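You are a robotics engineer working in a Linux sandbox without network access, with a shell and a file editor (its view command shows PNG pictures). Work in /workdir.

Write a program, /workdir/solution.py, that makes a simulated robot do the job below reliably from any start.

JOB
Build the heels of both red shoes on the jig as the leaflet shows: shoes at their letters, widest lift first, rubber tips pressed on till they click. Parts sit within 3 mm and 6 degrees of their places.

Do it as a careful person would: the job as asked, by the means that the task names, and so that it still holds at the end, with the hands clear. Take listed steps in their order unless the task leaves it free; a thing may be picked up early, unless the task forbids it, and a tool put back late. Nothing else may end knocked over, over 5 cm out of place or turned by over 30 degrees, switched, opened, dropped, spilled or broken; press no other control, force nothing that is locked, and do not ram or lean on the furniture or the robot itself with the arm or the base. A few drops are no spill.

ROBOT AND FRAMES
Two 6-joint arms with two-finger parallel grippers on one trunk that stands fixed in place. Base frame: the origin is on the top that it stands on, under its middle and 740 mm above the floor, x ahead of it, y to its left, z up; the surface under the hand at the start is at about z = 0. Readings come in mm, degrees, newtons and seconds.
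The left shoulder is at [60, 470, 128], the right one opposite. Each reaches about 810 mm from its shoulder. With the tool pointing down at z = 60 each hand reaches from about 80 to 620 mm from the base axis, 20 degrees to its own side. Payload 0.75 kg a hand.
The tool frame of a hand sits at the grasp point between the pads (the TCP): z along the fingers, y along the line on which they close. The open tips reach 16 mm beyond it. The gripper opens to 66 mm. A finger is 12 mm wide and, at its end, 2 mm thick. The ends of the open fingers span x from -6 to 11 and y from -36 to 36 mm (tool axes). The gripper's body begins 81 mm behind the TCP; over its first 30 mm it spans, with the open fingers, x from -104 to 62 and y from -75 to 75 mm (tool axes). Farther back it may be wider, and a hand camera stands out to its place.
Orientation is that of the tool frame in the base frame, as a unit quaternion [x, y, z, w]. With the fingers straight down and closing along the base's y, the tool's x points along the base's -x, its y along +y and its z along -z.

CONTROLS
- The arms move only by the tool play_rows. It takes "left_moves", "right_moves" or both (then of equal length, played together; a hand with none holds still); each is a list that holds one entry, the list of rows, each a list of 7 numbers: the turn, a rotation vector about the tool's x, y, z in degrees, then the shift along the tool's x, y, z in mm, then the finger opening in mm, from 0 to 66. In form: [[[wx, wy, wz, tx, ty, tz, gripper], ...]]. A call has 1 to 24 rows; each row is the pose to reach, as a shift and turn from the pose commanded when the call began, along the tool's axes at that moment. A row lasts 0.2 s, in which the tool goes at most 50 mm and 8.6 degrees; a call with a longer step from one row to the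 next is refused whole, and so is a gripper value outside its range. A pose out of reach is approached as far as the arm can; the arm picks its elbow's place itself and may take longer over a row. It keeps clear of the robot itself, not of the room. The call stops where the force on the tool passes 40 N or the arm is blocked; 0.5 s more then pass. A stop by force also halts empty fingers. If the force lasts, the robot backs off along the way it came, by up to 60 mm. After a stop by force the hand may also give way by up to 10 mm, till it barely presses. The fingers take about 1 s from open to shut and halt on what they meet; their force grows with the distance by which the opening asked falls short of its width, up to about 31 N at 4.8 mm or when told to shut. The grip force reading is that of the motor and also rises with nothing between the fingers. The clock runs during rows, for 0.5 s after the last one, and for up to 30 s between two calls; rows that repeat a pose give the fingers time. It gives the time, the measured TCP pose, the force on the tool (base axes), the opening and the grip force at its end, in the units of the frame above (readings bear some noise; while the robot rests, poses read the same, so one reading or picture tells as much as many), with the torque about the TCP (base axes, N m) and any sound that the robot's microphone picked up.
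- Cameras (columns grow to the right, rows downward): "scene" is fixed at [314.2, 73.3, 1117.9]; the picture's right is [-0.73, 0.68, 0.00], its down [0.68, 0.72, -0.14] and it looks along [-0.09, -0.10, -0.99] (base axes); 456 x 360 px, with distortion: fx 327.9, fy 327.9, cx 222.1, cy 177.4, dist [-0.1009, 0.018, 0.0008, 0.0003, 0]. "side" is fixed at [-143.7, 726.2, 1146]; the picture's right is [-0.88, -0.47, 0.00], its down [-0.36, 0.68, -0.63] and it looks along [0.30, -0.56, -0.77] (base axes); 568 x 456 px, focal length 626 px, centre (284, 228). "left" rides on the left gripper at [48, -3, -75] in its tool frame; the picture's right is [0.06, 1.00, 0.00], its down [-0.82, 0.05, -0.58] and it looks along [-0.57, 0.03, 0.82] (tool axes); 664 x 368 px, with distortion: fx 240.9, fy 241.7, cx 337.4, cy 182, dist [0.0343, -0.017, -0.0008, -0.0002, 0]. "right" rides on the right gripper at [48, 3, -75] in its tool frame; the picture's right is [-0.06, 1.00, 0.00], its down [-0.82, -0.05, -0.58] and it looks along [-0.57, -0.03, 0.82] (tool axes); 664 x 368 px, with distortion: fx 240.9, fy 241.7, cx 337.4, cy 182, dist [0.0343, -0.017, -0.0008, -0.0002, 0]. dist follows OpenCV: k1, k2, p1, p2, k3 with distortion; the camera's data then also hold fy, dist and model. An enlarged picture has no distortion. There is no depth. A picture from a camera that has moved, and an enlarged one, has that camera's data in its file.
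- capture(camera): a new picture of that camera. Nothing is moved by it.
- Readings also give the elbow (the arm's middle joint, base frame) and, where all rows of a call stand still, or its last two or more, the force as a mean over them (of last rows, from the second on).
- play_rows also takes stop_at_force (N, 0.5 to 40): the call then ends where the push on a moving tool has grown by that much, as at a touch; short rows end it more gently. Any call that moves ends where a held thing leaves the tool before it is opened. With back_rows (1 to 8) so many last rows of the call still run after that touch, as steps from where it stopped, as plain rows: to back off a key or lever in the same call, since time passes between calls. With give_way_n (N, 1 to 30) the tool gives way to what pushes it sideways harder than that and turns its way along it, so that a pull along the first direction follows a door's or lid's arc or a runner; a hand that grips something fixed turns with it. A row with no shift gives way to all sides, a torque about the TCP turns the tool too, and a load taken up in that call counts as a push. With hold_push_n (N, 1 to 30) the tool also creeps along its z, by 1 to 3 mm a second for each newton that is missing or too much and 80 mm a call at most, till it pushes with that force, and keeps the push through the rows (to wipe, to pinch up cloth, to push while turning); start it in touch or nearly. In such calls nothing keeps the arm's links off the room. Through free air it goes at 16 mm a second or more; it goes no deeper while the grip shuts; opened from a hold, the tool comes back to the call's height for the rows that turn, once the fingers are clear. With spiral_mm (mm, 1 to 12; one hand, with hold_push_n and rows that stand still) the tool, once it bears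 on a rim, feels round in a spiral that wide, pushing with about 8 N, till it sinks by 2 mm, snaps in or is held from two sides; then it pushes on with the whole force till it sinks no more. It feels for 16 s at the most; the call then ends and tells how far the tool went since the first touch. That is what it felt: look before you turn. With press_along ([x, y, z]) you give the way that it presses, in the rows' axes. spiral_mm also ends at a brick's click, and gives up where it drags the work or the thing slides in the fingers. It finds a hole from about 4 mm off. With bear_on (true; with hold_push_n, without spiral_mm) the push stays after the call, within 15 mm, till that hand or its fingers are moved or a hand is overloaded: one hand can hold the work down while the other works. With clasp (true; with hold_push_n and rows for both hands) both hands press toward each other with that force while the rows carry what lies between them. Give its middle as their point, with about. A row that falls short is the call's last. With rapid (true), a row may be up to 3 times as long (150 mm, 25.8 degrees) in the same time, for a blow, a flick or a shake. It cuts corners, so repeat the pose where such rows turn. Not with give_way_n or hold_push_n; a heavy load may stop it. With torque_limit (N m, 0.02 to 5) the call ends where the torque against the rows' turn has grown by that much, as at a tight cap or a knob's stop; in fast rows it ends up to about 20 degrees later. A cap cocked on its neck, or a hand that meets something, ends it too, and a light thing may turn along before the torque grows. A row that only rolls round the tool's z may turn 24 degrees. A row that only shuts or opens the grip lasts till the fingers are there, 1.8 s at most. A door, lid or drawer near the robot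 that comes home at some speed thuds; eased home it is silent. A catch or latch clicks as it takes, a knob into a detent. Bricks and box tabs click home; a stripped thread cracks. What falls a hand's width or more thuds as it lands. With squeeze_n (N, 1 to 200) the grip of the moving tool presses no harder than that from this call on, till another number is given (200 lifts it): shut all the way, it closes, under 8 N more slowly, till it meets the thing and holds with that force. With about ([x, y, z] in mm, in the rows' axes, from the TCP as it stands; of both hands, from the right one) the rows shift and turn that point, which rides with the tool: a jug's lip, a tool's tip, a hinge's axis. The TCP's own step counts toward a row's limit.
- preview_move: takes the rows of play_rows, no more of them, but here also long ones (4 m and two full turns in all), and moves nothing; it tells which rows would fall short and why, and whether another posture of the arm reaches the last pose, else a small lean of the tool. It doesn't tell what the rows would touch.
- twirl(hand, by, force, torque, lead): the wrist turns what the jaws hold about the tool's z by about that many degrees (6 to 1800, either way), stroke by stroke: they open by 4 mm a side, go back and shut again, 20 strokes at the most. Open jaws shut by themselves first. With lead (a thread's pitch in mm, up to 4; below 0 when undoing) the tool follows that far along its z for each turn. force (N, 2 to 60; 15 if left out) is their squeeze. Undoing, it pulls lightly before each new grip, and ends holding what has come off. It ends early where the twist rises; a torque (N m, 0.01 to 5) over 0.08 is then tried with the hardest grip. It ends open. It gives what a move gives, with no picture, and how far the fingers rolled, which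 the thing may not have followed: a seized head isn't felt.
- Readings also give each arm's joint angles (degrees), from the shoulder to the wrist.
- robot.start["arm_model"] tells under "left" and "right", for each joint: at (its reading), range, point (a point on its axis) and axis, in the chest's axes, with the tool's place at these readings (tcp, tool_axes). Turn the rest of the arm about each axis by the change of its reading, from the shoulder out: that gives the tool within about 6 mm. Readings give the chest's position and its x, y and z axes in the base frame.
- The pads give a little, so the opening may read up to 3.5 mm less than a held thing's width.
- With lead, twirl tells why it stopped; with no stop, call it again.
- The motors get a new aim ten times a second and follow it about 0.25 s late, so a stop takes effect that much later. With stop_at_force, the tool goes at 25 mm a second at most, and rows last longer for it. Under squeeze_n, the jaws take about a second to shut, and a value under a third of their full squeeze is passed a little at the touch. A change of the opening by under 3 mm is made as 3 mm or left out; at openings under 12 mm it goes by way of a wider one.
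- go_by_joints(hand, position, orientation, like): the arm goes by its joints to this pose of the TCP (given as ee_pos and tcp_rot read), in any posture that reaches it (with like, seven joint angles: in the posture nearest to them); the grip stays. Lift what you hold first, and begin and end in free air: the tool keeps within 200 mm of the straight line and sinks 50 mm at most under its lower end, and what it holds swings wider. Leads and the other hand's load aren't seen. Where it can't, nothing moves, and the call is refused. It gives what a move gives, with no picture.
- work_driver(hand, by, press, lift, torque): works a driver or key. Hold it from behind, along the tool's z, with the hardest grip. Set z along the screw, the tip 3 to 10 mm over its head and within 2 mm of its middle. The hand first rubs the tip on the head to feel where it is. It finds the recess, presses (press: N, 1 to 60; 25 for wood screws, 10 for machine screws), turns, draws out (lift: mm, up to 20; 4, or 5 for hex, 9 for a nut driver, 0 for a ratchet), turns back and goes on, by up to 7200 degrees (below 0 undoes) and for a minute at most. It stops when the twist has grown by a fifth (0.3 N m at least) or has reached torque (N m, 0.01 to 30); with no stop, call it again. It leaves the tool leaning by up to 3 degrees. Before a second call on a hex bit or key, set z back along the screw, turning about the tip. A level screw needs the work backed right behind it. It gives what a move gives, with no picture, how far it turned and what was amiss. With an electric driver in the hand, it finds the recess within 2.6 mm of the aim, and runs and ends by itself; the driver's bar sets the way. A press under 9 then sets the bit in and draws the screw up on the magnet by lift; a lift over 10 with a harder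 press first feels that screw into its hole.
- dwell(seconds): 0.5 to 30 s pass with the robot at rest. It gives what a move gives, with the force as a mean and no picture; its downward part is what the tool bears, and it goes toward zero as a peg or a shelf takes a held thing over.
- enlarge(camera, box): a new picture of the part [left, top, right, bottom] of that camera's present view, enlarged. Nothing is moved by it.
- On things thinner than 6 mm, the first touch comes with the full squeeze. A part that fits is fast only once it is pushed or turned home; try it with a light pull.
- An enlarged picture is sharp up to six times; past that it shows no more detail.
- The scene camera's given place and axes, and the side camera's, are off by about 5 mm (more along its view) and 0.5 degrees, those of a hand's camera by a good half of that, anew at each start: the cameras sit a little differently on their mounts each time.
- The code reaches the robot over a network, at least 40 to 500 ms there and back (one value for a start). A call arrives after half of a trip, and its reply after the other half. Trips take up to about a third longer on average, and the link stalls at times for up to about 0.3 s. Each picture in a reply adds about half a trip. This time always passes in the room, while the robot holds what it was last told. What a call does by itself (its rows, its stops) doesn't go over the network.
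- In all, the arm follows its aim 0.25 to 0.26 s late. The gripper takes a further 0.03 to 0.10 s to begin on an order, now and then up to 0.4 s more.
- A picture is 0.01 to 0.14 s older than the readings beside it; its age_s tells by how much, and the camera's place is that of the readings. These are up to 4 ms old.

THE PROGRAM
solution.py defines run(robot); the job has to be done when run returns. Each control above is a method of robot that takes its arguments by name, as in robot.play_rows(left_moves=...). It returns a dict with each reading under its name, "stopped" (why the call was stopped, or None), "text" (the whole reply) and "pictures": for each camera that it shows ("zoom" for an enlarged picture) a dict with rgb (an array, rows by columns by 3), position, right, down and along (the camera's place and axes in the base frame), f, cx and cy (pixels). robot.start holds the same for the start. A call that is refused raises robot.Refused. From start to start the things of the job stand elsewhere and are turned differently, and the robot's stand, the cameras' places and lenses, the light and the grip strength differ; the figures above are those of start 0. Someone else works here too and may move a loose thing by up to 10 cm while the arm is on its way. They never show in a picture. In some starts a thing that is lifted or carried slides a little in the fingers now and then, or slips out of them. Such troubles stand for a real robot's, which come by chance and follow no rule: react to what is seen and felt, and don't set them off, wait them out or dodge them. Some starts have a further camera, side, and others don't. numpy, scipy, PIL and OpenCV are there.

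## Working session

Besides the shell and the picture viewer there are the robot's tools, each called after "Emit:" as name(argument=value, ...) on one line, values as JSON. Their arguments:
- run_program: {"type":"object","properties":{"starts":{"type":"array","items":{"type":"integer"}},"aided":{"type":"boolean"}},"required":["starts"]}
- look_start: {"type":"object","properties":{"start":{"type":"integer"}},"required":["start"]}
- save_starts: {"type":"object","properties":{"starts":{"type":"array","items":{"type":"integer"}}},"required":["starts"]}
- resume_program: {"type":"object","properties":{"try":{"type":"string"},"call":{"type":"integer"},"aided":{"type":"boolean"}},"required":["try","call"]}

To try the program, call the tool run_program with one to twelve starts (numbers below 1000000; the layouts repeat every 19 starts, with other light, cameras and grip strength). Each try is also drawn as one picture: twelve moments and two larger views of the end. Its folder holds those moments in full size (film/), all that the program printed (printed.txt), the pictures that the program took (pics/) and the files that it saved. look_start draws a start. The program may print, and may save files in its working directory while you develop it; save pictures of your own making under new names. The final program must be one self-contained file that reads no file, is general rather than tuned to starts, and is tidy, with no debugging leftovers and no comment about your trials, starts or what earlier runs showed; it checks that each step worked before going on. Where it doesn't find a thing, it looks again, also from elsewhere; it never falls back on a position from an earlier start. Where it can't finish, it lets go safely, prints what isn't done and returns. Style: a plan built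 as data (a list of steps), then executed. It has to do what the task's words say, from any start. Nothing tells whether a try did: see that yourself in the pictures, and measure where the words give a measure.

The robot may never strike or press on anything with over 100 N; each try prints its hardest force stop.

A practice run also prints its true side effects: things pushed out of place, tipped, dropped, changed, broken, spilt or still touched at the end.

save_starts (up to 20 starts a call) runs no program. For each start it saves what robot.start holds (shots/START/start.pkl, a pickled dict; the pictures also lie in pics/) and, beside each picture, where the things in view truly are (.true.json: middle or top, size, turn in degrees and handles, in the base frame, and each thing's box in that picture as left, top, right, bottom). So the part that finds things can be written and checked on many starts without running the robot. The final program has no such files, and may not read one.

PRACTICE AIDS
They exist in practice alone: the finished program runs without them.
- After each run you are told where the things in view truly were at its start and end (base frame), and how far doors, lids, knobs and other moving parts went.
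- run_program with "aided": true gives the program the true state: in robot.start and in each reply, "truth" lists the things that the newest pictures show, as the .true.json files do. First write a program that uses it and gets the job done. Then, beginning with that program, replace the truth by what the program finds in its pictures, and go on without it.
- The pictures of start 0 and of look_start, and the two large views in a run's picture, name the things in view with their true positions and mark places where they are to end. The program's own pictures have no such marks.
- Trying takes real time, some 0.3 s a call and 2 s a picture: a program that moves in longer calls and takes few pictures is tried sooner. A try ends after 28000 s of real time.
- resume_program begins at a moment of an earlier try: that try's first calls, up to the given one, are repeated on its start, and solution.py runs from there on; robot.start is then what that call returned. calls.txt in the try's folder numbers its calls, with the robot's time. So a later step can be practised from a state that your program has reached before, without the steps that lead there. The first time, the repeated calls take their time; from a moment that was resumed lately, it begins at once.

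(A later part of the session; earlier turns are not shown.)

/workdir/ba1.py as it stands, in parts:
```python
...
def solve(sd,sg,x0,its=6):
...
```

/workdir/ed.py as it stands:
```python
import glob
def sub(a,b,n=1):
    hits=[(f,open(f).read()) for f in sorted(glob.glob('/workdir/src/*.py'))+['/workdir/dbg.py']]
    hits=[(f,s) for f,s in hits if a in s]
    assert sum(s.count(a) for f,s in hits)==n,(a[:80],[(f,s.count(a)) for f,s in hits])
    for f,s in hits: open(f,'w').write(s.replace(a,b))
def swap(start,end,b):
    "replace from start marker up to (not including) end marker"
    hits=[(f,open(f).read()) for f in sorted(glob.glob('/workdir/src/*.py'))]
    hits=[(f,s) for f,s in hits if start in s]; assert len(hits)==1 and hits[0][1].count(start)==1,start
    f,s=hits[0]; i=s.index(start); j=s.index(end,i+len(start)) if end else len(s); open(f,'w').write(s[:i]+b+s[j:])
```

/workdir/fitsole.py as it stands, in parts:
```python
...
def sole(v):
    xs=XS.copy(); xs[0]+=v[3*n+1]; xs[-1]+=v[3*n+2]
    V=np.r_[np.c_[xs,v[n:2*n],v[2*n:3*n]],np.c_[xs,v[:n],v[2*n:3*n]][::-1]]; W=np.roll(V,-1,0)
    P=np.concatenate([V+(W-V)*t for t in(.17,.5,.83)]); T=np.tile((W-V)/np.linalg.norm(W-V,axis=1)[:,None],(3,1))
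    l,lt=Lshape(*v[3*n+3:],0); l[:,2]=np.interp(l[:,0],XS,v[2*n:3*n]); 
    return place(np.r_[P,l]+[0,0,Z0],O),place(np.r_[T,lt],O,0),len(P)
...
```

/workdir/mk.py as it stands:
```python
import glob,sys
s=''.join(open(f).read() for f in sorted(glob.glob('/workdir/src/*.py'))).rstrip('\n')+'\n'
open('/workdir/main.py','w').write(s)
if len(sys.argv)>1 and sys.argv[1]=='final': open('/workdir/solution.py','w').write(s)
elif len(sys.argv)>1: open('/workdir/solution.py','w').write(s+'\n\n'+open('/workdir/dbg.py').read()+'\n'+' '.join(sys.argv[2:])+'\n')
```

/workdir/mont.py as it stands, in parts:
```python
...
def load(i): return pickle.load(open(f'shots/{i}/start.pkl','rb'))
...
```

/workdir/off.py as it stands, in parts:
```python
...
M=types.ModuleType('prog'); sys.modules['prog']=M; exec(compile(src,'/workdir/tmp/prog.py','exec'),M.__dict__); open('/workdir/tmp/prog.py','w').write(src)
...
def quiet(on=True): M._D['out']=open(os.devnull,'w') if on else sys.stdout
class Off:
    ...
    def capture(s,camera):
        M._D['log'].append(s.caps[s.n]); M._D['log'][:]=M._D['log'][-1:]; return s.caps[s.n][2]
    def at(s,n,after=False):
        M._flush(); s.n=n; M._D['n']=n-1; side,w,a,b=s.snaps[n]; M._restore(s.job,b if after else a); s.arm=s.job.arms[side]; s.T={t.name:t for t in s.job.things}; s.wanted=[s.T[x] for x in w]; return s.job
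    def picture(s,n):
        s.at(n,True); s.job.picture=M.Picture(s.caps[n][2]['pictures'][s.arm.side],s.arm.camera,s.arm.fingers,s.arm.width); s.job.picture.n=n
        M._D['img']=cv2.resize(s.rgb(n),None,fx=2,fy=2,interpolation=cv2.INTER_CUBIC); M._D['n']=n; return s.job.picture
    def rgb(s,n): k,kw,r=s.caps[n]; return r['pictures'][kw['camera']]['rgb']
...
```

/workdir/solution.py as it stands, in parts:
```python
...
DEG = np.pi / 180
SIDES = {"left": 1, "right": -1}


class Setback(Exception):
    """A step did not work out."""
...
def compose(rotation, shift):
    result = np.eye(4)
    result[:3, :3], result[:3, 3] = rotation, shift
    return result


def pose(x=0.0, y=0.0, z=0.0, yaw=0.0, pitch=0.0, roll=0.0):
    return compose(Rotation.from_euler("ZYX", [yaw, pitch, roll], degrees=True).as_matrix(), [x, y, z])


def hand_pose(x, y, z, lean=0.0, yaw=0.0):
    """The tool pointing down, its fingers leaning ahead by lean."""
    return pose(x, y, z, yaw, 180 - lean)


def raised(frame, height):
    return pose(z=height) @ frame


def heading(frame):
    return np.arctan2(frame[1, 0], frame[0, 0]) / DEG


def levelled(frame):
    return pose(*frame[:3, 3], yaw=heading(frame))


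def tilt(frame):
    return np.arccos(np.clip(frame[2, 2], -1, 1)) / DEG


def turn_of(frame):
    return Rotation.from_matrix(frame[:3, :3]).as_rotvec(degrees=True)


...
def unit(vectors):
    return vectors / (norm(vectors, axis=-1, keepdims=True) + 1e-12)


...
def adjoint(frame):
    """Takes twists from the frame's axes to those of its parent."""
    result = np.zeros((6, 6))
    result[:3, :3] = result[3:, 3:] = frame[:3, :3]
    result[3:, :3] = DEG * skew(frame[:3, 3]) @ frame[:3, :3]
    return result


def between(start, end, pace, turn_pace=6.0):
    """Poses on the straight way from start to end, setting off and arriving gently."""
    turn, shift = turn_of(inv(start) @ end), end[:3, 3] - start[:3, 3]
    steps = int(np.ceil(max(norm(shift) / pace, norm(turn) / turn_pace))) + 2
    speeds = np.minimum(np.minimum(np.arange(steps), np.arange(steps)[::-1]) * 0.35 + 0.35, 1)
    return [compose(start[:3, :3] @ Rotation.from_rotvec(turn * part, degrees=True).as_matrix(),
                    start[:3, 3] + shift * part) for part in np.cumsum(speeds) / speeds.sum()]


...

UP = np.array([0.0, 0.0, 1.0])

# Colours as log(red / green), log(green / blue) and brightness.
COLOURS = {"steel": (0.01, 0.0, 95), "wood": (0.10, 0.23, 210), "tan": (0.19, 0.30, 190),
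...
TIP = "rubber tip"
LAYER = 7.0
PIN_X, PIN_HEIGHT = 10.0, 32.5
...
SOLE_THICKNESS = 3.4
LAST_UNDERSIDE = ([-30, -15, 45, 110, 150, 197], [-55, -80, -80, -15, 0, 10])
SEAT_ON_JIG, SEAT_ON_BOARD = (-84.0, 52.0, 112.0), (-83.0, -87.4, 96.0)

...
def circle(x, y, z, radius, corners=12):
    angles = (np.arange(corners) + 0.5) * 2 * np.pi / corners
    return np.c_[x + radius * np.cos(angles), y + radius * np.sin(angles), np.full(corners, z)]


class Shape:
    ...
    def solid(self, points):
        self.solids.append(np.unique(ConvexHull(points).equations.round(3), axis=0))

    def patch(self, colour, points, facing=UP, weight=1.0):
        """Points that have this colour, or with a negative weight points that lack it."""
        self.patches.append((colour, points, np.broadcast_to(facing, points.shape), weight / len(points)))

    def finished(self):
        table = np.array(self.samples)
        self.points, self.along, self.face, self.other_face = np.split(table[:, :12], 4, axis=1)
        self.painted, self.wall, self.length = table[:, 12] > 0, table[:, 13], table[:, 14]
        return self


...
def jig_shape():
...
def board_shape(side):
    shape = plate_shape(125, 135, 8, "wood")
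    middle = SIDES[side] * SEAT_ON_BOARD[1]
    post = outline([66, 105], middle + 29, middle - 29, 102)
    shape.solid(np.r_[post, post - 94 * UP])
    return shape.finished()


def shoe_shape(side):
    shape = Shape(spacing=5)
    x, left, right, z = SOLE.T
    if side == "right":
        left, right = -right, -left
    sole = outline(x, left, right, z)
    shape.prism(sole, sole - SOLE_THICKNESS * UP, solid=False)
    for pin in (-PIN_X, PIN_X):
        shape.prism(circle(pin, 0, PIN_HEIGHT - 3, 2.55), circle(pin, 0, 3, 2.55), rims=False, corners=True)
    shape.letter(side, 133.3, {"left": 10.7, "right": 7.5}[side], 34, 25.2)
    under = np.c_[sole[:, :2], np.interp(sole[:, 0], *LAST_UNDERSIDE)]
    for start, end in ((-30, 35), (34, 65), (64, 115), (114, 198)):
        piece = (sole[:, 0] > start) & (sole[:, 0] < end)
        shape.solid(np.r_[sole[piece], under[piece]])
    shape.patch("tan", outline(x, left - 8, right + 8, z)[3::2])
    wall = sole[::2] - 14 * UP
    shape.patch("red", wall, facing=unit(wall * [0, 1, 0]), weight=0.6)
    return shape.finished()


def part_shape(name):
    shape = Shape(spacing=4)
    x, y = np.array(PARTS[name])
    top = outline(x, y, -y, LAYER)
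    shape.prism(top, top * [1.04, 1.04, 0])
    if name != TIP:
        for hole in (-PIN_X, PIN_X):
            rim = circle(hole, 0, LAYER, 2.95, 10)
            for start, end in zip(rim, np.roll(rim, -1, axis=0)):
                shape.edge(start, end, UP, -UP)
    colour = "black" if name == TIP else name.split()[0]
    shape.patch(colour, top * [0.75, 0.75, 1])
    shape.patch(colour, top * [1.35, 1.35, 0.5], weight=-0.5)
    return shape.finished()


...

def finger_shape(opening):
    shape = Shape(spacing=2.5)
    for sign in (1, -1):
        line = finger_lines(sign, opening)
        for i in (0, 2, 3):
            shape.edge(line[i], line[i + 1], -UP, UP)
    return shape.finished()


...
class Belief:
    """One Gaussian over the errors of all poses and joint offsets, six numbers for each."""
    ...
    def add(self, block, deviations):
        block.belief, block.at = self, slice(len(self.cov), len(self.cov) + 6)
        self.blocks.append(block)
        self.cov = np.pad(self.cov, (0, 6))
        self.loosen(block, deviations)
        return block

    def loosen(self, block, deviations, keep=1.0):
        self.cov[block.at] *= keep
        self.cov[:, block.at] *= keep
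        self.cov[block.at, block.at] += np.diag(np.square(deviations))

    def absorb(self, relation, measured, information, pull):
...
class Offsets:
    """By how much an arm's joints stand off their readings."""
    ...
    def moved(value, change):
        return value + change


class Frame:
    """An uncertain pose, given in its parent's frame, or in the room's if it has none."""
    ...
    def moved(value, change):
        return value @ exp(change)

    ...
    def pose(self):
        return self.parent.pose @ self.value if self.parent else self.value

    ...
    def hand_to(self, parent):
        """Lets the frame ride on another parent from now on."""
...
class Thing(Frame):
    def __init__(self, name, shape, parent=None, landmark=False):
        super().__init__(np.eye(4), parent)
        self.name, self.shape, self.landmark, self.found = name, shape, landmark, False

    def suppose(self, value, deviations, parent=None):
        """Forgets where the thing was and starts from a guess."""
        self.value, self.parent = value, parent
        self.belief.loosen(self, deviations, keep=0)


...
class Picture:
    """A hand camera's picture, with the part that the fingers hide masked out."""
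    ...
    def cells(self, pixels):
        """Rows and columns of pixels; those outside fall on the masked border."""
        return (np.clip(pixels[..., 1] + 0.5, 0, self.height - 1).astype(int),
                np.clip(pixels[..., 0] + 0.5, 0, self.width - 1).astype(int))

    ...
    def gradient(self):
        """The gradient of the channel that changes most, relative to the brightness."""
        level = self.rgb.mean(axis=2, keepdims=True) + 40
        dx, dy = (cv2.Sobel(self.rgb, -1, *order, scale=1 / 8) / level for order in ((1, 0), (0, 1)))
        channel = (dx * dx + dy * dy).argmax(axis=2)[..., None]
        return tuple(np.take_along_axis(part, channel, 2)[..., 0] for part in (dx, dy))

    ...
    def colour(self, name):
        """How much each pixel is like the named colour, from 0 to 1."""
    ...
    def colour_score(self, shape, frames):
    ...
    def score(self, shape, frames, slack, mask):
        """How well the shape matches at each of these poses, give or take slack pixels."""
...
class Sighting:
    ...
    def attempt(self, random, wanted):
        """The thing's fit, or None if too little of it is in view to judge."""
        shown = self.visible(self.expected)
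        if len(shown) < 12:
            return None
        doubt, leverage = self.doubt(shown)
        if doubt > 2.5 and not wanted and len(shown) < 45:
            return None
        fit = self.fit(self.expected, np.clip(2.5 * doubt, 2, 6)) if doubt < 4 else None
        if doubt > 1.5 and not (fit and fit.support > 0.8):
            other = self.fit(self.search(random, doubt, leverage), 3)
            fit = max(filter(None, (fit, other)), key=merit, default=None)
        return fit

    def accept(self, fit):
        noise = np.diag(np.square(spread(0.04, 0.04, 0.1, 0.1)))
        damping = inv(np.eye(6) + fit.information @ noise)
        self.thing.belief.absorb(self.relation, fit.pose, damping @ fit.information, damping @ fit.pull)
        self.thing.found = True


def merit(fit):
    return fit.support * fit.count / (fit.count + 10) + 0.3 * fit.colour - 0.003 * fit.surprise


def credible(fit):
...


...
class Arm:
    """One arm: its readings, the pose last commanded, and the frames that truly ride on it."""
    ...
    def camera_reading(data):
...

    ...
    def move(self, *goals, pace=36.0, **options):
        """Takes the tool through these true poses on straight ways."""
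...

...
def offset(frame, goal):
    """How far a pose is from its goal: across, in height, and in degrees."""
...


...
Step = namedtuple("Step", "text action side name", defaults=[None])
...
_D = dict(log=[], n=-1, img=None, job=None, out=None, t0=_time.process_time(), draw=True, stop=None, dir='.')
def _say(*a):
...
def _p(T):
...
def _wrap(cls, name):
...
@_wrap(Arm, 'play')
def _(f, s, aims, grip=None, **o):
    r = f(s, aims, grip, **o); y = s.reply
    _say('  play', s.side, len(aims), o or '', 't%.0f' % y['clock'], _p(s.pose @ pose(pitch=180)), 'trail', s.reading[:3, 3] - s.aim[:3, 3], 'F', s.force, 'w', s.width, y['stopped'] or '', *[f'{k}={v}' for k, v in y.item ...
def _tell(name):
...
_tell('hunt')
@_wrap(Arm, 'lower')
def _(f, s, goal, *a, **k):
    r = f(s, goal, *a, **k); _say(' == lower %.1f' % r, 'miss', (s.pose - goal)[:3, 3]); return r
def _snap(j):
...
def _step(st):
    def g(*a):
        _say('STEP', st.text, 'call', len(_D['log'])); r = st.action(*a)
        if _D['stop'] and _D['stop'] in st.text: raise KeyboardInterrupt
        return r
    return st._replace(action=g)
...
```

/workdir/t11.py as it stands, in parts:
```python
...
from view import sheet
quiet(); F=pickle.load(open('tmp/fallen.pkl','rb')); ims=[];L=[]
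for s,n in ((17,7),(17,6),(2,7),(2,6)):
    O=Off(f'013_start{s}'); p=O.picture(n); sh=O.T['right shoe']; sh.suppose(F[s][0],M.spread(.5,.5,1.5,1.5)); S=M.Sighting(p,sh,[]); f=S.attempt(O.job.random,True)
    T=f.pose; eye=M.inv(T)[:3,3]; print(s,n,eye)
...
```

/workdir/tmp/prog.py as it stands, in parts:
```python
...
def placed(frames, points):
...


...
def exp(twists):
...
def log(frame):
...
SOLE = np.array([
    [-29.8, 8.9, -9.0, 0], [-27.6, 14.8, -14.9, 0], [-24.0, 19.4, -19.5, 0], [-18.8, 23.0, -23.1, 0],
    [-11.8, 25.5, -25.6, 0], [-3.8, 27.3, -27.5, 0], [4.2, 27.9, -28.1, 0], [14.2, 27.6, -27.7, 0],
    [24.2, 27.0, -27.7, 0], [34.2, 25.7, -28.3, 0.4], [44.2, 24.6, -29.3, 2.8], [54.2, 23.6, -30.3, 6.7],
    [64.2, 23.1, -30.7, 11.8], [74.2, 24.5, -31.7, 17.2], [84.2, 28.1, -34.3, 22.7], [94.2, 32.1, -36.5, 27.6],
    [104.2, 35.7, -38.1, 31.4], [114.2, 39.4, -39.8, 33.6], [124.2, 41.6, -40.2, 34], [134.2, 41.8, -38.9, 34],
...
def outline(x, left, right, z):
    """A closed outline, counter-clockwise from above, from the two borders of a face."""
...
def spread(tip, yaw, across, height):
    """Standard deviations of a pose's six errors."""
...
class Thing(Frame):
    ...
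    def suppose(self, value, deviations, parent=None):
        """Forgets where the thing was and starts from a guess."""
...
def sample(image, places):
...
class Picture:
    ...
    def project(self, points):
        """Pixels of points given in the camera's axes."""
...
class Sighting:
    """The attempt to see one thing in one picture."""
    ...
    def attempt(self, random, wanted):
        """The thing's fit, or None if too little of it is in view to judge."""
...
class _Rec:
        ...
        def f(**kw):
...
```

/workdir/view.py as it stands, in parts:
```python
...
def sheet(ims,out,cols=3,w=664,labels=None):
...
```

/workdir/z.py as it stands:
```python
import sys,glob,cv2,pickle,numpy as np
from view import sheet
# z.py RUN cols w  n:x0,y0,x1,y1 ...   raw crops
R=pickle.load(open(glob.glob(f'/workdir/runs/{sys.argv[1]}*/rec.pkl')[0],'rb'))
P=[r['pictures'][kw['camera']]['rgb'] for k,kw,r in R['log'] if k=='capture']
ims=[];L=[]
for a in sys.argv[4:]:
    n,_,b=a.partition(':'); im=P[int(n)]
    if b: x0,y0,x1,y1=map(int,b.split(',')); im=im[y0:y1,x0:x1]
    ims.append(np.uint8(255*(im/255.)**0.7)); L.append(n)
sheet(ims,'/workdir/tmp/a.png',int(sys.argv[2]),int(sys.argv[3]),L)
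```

View /workdir/tmp/a.png

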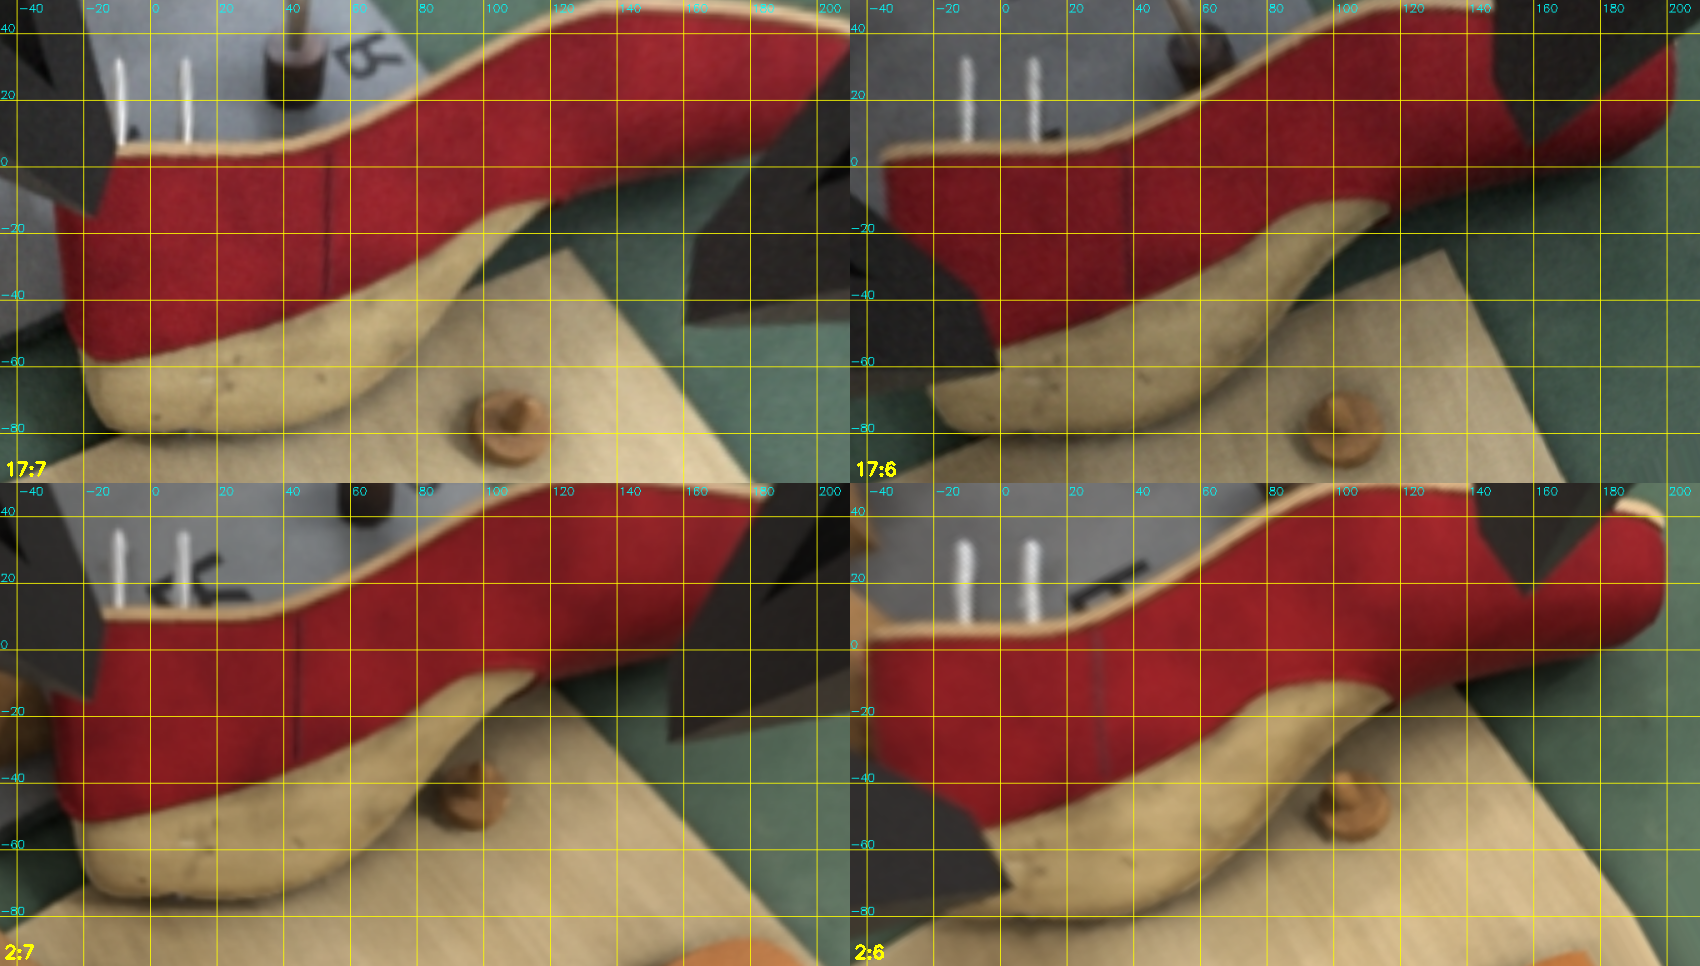

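```bash
cd /workdir && cat > t12.py <<'E'
from off import *
from view import sheet
quiet(); F=pickle.load(open('tmp/fallen.pkl','rb'))
XS=[-10,20,45,60,75,100,130,165]
zs,ys=np.mgrid[45:-90:-.5,-55:55:.5]; bad=np.zeros((len(XS),)+zs.shape)
x,l,r,z=M.SOLE.T; sole=M.outline(x,-r,-l,z)
for s in (2,17,5):
  O=Off(f'013_start{s}')
  for n in range(4,13):
    p=O.picture(n); sh=O.T['right shoe']; sh.suppose(F[s][0],M.spread(.3,.3,1.,1.)); S=M.Sighting(p,sh,[]); f=S.attempt(O.job.random,True)
    if f is None or f.count<70: continue
    T=f.pose; rgb=p.rgb; red=(np.log((rgb[...,0]+8)/(rgb[...,1]+8))>.55)
    ok=np.uint8(red|(p.free==0))
    for d in (0,-3.4): cv2.fillPoly(ok,[np.int32(p.project(M.placed(T,sole+[0,0,d]))*16)],1,shift=4)
    ok=cv2.morphologyEx(ok,cv2.MORPH_CLOSE,np.ones((3,3),np.uint8))
    for k,X in enumerate(XS):
        P=np.stack([0*ys+X,ys,zs],-1); bad[k]+=1-M.sample(ok.astype(np.float32),p.project(M.placed(T,P)))
ims=[]
for k,X in enumerate(XS):
    im=cv2.resize(np.uint8(255*np.exp(-bad[k]/3)),None,fx=2,fy=2); im=np.dstack([im]*3)
    for y in range(-40,60,20): cv2.line(im,((y+55)*4,0),((y+55)*4,600),(255,160,0),1); cv2.putText(im,str(y),((y+55)*4+2,14),0,.5,(0,255,255))
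    for z in range(-80,50,20): cv2.line(im,(0,(45-z)*4),(1100,(45-z)*4),(255,160,0),1); cv2.putText(im,str(z),(0,(45-z)*4-2),0,.5,(0,255,255))
    ims.append(im)
sheet(ims,'tmp/a.png',4,330,XS)
E
python t12.py
```

```text
(no output)
```

View /workdir/tmp/a.png

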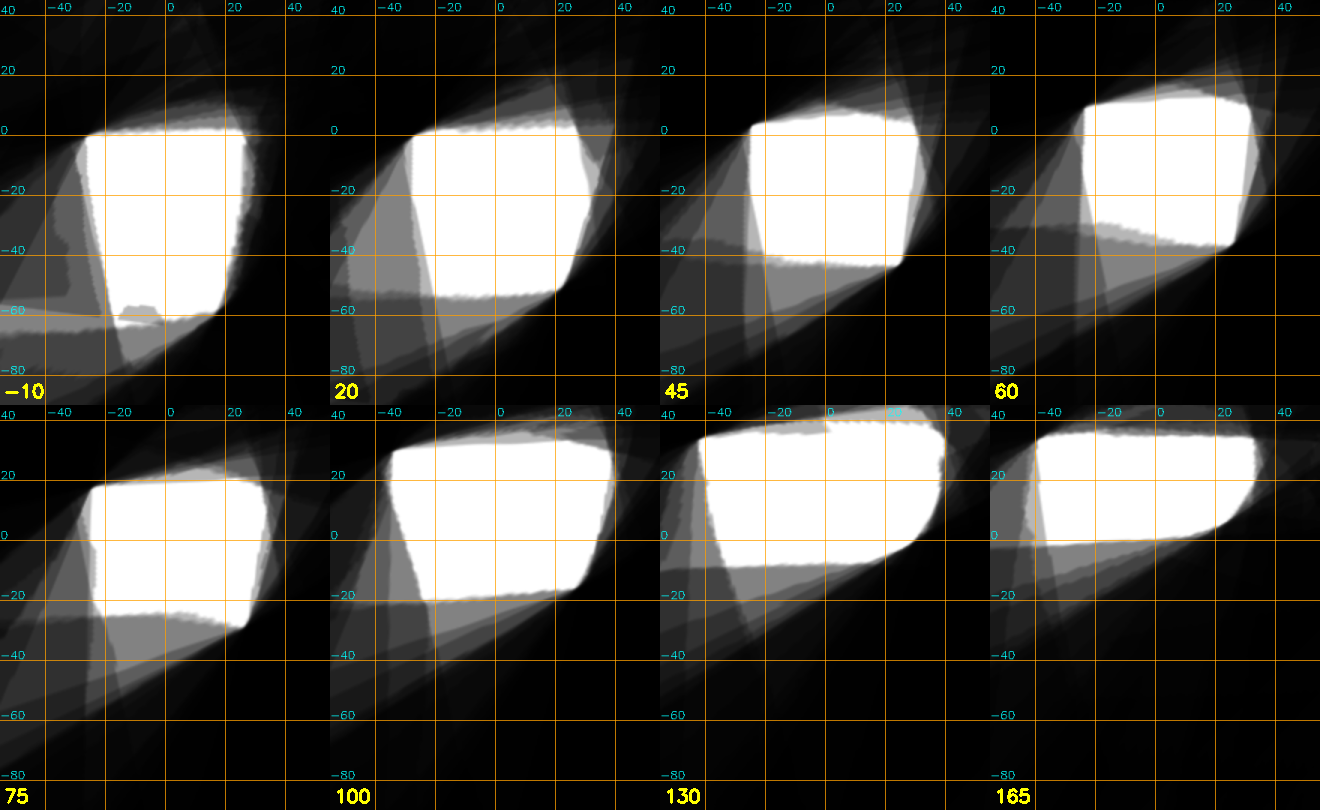

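```bash
cd /workdir && cat > ex2.py <<'E'
def _explore(job, side):
    arm = job.arms['right']; out = []
    for roll, w in ((0, 66), (90, 66), (90, 0)):
        arm.grip = w
        arm.move(pose(400, -20, 380, yaw=55, pitch=90) @ pose(yaw=roll))
        p = arm.robot.capture(camera='scene')['pictures']['scene']
        C = inv(Arm.camera_reading(p)); u = placed(C @ arm.reading, np.array([[0, 0, -90.]]))[0]; u = u[:2] / u[2] * p['f'] + [p['cx'], p['cy']]
        z = arm.robot.enlarge(camera='scene', box=[int(u[0] - 85), int(u[1] - 85), int(u[0] + 85), int(u[1] + 85)])['pictures']['zoom']
        out.append((arm.reading, z))
    _pk.dump(out, open('grip.pkl', 'wb'))
PLAN = PLAN[:2] + [_step(Step('explore', _explore, 'right'))]
E
python mk.py dev && cat ex2.py >> solution.py
```

```text
(no output)
```

Emit:
run_program(starts=[0], aided=true)

```text
start 0: the program ran to its end; ended at 16 s after 11 calls; force stops 0; side effects: none; picture: runs/014_start0/film.png
truly, at the start (base frame, mm): heeling jig middle [330.0, -25.0, 59.0], turned -90.0 degrees; left red shoe middle [342.0, 175.0, 73.0], turned 0.0 degrees; brown heel lift middle [339.0, 275.0, 20.0], turned 1.0 degrees; cream heel lift middle [254.0, 274.0, 20.0], turned 1.0 degrees; orange heel lift middle [424.0, 275.0, 20.0], turned 1.0 degrees; grey heel lift middle [339.0, 357.0, 20.0], turned 1.0 degrees; right red shoe middle [346.0, -217.0, 73.0], turned 1.0 degrees; brown heel lift middle [432.0, -397.0, 20.0], turned 1.0 degrees; cream heel lift middle [347.0, -398.0, 20.0], turned 1.0 degrees; orange heel lift middle [261.0, -317.0, 20.0], turned 1.0 degrees; grey heel lift middle [346.0, -316.0, 20.0], turned 1.0 degrees; rubber heel tip middle [424.0, 357.0, 20.0], turned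 1.0 degrees; rubber heel tip middle [262.0, -399.0, 20.0], turned 1.0 degrees; right heel parts board middle [347.0, -304.0, 51.0], turned -89.0 degrees; left heel parts board middle [341.0, 263.0, 51.0], turned -89.0 degrees; leaflet middle [611.0, 11.0, 133.0], turned -85.0 degrees
truly, at the end (base frame, mm): heeling jig middle [330.0, -25.0, 59.0], turned -90.0 degrees; left red shoe middle [342.0, 175.0, 73.0], turned 0.0 degrees; brown heel lift middle [339.0, 275.0, 20.0], turned 1.0 degrees; cream heel lift middle [254.0, 274.0, 20.0], turned 1.0 degrees; orange heel lift middle [424.0, 275.0, 20.0], turned 1.0 degrees; grey heel lift middle [339.0, 357.0, 20.0], turned 1.0 degrees; right red shoe middle [346.0, -217.0, 73.0], turned 1.0 degrees; brown heel lift middle [432.0, -397.0, 20.0], turned 1.0 degrees; cream heel lift middle [347.0, -398.0, 20.0], turned 1.0 degrees; orange heel lift middle [261.0, -317.0, 20.0], turned 1.0 degrees; grey heel lift middle [346.0, -316.0, 20.0], turned 1.0 degrees; rubber heel tip middle [424.0, 357.0, 20.0], turned 1.0 degrees; rubber heel tip middle [262.0, -399.0, 20.0], turned 1.0 degrees; left heel parts board middle [341.0, 263.0, 51.0], turned -89.0 degrees; duster middle [264.0, 505.0, 19.0], its own corners [[333.0, 550.0, 1.0], [312.0, 476.0, 18.0], [174.0, 454.0, 1.0], [177.0, 536.0, 11.0]], 24% lying open; leaflet middle [611.0, 11.0, 133.0], turned -85.0 degrees
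```

```bash
cd /workdir && cat > t13.py <<'E'
from off import *
from view import sheet
G=pickle.load(open(sorted(glob.glob('runs/*/grip.pkl'))[-1],'rb')); ims=[]
for k,(T,z) in enumerate(G):
    C=M.inv(M.Arm.camera_reading(z))@T; print(M.inv(C)[:3,3])
    a,zs=np.mgrid[130:-130:-.5,-300:40:.5]; P=np.stack([0*a,a,zs] if k==0 else [a,0*a,zs],-1); Q=M.placed(C,P); u=Q[...,:2]/Q[...,2:]*z['f']+[z['cx'],z['cy']]
    im=np.uint8(255*(M.sample(z['rgb'].astype(np.float32),u)/255)**.55)
    for y in range(-120,130,40): cv2.line(im,(0,(130-y)*2),(900,(130-y)*2),(255,160,0),1); cv2.putText(im,str(y),(0,(130-y)*2-2),0,.5,(0,255,255))
    for y in range(-280,40,40): cv2.line(im,((y+300)*2,0),((y+300)*2,900),(255,160,0),1); cv2.putText(im,str(y),((y+300)*2,12),0,.5,(0,255,255))
    ims.append(im)
sheet(ims[:2],'tmp/a.png',2,800)
E
python t13.py
```

```text
[-745.2  180.6  -69.6]
[175.9 744.6 -65.8]
[176.7 744.2 -64.8]
```

View /workdir/tmp/a.png

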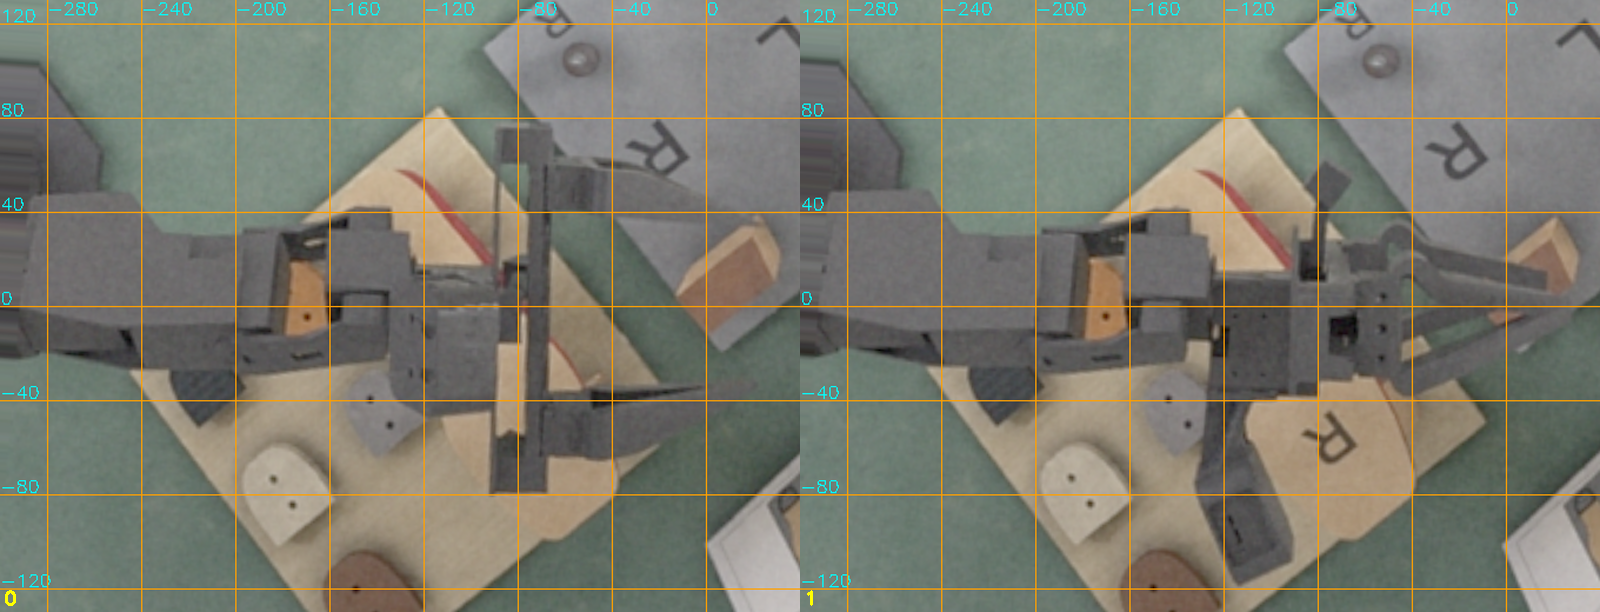

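```bash
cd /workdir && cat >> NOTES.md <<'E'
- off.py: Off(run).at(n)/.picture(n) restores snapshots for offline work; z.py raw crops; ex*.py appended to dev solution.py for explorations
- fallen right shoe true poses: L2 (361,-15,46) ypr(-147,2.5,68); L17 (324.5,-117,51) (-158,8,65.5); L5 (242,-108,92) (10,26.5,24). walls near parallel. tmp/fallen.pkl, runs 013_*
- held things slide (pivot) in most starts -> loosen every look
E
python - <<'E'
from ed import *
# ---- geometry
sub('''def heading(frame):''','''def backed(frame, distance):
    return frame @ pose(z=-distance)


def heading(frame):''')
sub('''def between(start, end, pace, turn_pace=6.0):
    """Poses on the straight way from start to end, setting off and arriving gently."""
    turn, shift = turn_of(inv(start) @ end), end[:3, 3] - start[:3, 3]
    steps = int(np.ceil(max(norm(shift) / pace, norm(turn) / turn_pace))) + 2
    speeds = np.minimum(np.minimum(np.arange(steps), np.arange(steps)[::-1]) * 0.35 + 0.35, 1)
    return [compose(start[:3, :3] @ Rotation.from_rotvec(turn * part, degrees=True).as_matrix(),
                    start[:3, 3] + shift * part) for part in np.cumsum(speeds) / speeds.sum()]
''','''def offset(frame, goal, way=UP):
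    """How far a pose is from its goal: across the given way, along it, and in degrees."""
    shift = frame[:3, 3] - goal[:3, 3]
    return norm(np.cross(shift, way)), shift @ way, norm(turn_of(inv(frame) @ goal))


def stages(length):
    """Fractions of a way of this many steps, setting off and arriving gently."""
    steps = np.arange(int(np.ceil(length)) + 2)
    speeds = np.minimum(np.minimum(steps, steps[::-1]) * 0.35 + 0.35, 1)
    return np.cumsum(speeds) / speeds.sum()


def between(start, end, pace):
    """Poses on the straight way from start to end, at most pace apart."""
    turn, shift = turn_of(inv(start) @ end), end[:3, 3] - start[:3, 3]
    return [compose(start[:3, :3] @ Rotation.from_rotvec(turn * part, degrees=True).as_matrix(),
                    start[:3, 3] + shift * part) for part in stages(max(norm(shift) / pace, norm(turn) / 6))]
''')
sub('''UP = np.array([0.0, 0.0, 1.0])

# Colours''','''# Colours''')
sub('''SIDES = {"left": 1, "right": -1}
''','''UP = np.array([0.0, 0.0, 1.0])
SIDES = {"right": -1, "left": 1}
''')
# ---- shapes
sub('''LAST_UNDERSIDE = ([-30, -15, 45, 110, 150, 197], [-55, -80, -80, -15, 0, 10])
''','''# Along the shoe: the far side of the last, and where the red upper ends.
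CREST = ([-30, -20, -8, 40, 70, 85, 100, 115, 150, 185, 197], [-20, -70, -80, -78, -61, -45, -27, -14, -3, 5, 15])
TOPLINE = ([-30, 0, 40, 60, 95, 115, 197], [-55, -58, -47, -37, -12, -8, 15])
SHOE_MIDDLE = pose(70, 0, -15)
''')
swap('''    under = np.c_[sole[:, :2]''','''def part_shape''','''    crest, topline = (np.c_[sole[:, :2] * [1, width], np.interp(sole[:, 0], *line)]
                      for width, line in ((0.3, CREST), (0.8, TOPLINE)))
    for start, end in ((-30, 35), (34, 65), (64, 115), (114, 198)):
        piece = (sole[:, 0] > start) & (sole[:, 0] < end)
        shape.solid(np.r_[sole[piece], topline[piece], crest[piece]])
    shape.patch("tan", outline(x, left - 8, right + 8, z)[3::2])
    sideways = unit(sole * [0, 1, 0])
    for depth in (0.3, 0.8):
        shape.patch("red", (sole + depth * (topline - sole))[1::2], facing=sideways[1::2], weight=0.6)
    around = np.r_[sole[::3] + 12 * UP, crest[::3] * [1.08, 1, 1] - 8 * UP]
    shape.patch("red", around, facing=unit(around * [0, 1, 0]), weight=-0.6)
    return shape.finished()


''')
sub('''    shape.solid(np.r_[post, post - 94 * UP])
''','''    shape.solid(np.r_[post, post - 94 * UP])
    peg = circle(SEAT_ON_BOARD[0] + PIN_X, middle, 34, 5)
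    shape.solid(np.r_[peg, peg - 26 * UP])
''')
sub('''def finger_shape(opening):''','''def hand_points():
    """Points that fill the open gripper, from blocks given as (x, y, z) of two corners of each end."""
    blocks = [((-3, 33, 16), (9, 36, 16), (-34, 35, -50), (30, 64, -50)),
              ((-34, 35, -50), (30, 64, -50), (-30, 40, -73), (30, 64, -73)),
              ((-30, 0, -73), (30, 78, -73), (-30, 0, -98), (30, 78, -98)),
              ((40, 0, -72), (62, 15, -72), (40, 0, -90), (62, 15, -90)),
              ((-112, 0, -95), (-40, 25, -95), (-112, 0, -135), (-40, 25, -135)),
              ((-40, 0, -110), (40, 40, -110), (-45, 0, -240), (45, 45, -240))]
    points = []
    for near, far, back_near, back_far in np.array(blocks, float):
        pitch = 8 - near[2] / 20
        for part in np.linspace(0, 1, int((near[2] - back_near[2]) / pitch) + 2):
            low, high = near + part * (back_near - near), far + part * (back_far - far)
            points += [(x, y, low[2]) for x in np.linspace(low[0], high[0], int((high[0] - low[0]) / pitch) + 2)
                       for y in np.linspace(low[1], high[1], int((high[1] - low[1]) / pitch) + 2)]
    return np.r_[points, np.multiply(points, [1, -1, 1])]


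def finger_shape(opening):''')
# ---- belief
sub('''    def loosen(self, block, deviations, keep=1.0):
        self.cov[block.at] *= keep
        self.cov[:, block.at] *= keep
        self.cov[block.at, block.at] += np.diag(np.square(deviations))
''','''    def loosen(self, block, deviations, keep=1.0, about=None):
        """Makes a block less certain; about is the pose, in its frame, in whose axes it may have moved."""
        root = np.diag(deviations) if about is None else adjoint(about) * deviations
        self.cov[block.at] *= keep
        self.cov[:, block.at] *= keep
        self.cov[block.at, block.at] += root @ root.T
''')
sub('''        self.name, self.shape, self.landmark, self.found = name, shape, landmark, False
''','''        self.name, self.shape, self.landmark, self.found = name, shape, landmark, False
        self.middle, self.place = np.eye(4), None
''')
sub('''        self.belief.loosen(self, deviations, keep=0)
''','''        self.belief.loosen(self, deviations, keep=0, about=self.middle)
''')
# ---- vision
sub('''        fit = self.fit(self.expected, np.clip(2.5 * doubt, 2, 6)) if doubt < 4 else None
        if doubt > 1.5 and not (fit and fit.support > 0.8):''','''        fit = self.fit(self.expected, np.clip(2.5 * doubt, 2, 6)) if doubt < 4 or self.thing.found else None
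        if doubt > 1.5 and not (fit and fit.support > 0.85):''')
E
cat > src/e_arm.py <<'E'
# ---------------------------------------------------------------- the arms

JOINTS = [0, 1, 3, 4, 5, 6]
OPEN = 66.0
FINGER_REACH = 16.7
# How far the joints may stand off their readings: for good, and changing with the posture.
BIAS = np.array([2.0, 2.0, 2.0, 3.0, 3.0, 3.0])
FLEX = np.array([0.15, 0.25, 0.3, 0.25, 0.3, 0.25])
# Each joint comes up to a precise pose from this far off, so that its friction is the same every time.
RUN_UP = np.array([0.8, -2.2, -1.5, 1.0, 1.3, 1.5])
# The further command that the joints need for each newton of load.
SAG = np.array([0, -0.27, -0.07, 0, 0, 0])


class Arm:
    """One arm: its readings, the pose last commanded, and the frames that truly ride on it."""

    def __init__(self, robot, side, belief):
        self.robot, self.side, self.belief = robot, side, belief
        start, model = robot.start, robot.start["arm_model"][side]
        chest = compose(np.transpose(start["chest axes"]), start["chest position"])
        axes, points = unit(np.array(model["axis"])[JOINTS]), np.array(model["point"])[JOINTS]
        self.screws = np.c_[axes, DEG * np.cross(points, axes)] @ adjoint(chest).T
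        self.home = chest @ compose(Rotation.from_matrix(np.transpose(model["tool_axes"])).as_matrix(), model["tcp"])
        self.home_angles = np.array(model["at"])[JOINTS]
        self.limits = np.array(model["range"])[JOINTS].T + [[2], [-2]]
        self.limits[0, 2] += 5
        self.stand = belief.add(Frame(np.eye(4)), spread(0.15, 0.1, 2, 2))
        self.bias, self.flex = belief.add(Offsets(), BIAS), belief.add(Offsets(), FLEX)
        self.angles = self.home_angles
        self.note(start)
        self.lens = inv(self.reading) @ self.camera_reading(start["pictures"][side])
        self.camera = belief.add(Frame(self.lens, self), spread(0.4, 0.4, 2.5, 2.5))
        self.fingers = belief.add(Thing(f"{side} fingers", finger_shape(OPEN), self), spread(0.3, 0.3, 0.6, 0.6))
        self.aim, self.grip, self.load = self.reading, OPEN, None
        self.lag, self.slack, self.wound, self.visited = np.zeros(6), np.zeros(6), RUN_UP, self.angles

    # ------------------------------------------------------------ kinematics

    def forward(self, angles):
        """The tool's pose at these joint angles, and its Jacobian."""
        frame, columns = np.eye(4), []
        for screw, link in zip(self.screws, exp(self.screws * (angles - self.home_angles)[:, None])):
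            columns.append(adjoint(frame) @ screw)
            frame = frame @ link
        return frame @ self.home, np.transpose(columns)

    def inverse(self, goal, angles):
        """The joint angles that come closest to the goal, the tool's place counting before its lean."""
        for _ in range(40):
            frame, jacobian = self.forward(angles)
            jacobian, miss = adjoint(inv(frame)) @ jacobian, log(inv(frame) @ goal)
            step = np.linalg.solve(jacobian.T @ jacobian + 0.02 * np.eye(6), jacobian.T @ miss)
            free = (angles + step > self.limits[0]) & (angles + step < self.limits[1])
            if not free.all():
                step[~free] = (np.clip(angles + step, *self.limits) - angles)[~free]
                step[free] = np.linalg.lstsq(jacobian[:, free], miss - jacobian[:, ~free] @ step[~free], rcond=None)[0]
            angles = np.clip(angles + step / max(1, abs(step).max() / 15), *self.limits)
            if abs(step).max() < 0.003:
                break
        return angles

    def posture(self, goal):
        """The joint readings at which the tool truly stands at the goal, and by how much it falls short."""
        offsets, goal = self.bias.value + self.flex.value, inv(self.stand.pose) @ goal
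        results = []
        for seed in [self.angles + offsets] + [np.r_[self.home_angles[:3], 0, 90, roll] for roll in (0, -120, 120)]:
            angles = self.inverse(goal, seed)
            results.append((angles - offsets, norm(log(inv(goal) @ self.forward(angles)[0])) + 99 * (angles[4] < 8)))
            if results[-1][1] < 0.1:
                break
        return min(results, key=lambda result: round(result[1]))

    def angles_for(self, goal):
        return self.posture(goal)[0]

    def state(self):
        stand, jacobian = self.stand.state()
        frame, columns = self.forward(self.angles + self.bias.value + self.flex.value)
        jacobian[:, self.bias.at] = jacobian[:, self.flex.at] = adjoint(stand) @ columns
        return stand @ frame @ self.remainder, jacobian

    @property
    def pose(self):
        return self.state()[0]

    # ------------------------------------------------------------ readings

    @staticmethod
    def camera_reading(data):
        axes = np.transpose([data["right"], data["down"], data["along"]])
        return compose(Rotation.from_matrix(axes).as_matrix(), data["position"])

    def set_reading(self, reading, rough_angles):
        angles = self.inverse(reading, rough_angles)
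        keep = np.exp(-0.5 * (norm(angles - self.angles) / 35) ** 2)
        self.flex.value = self.flex.value * keep
        self.belief.loosen(self.flex, FLEX * np.sqrt(1.003 - keep ** 2), keep)
        self.reading, self.angles = reading, angles
        self.remainder = inv(self.forward(angles)[0]) @ reading

    def note(self, reply):
        read = {key.removeprefix(self.side + "_"): value for key, value in reply.items()}
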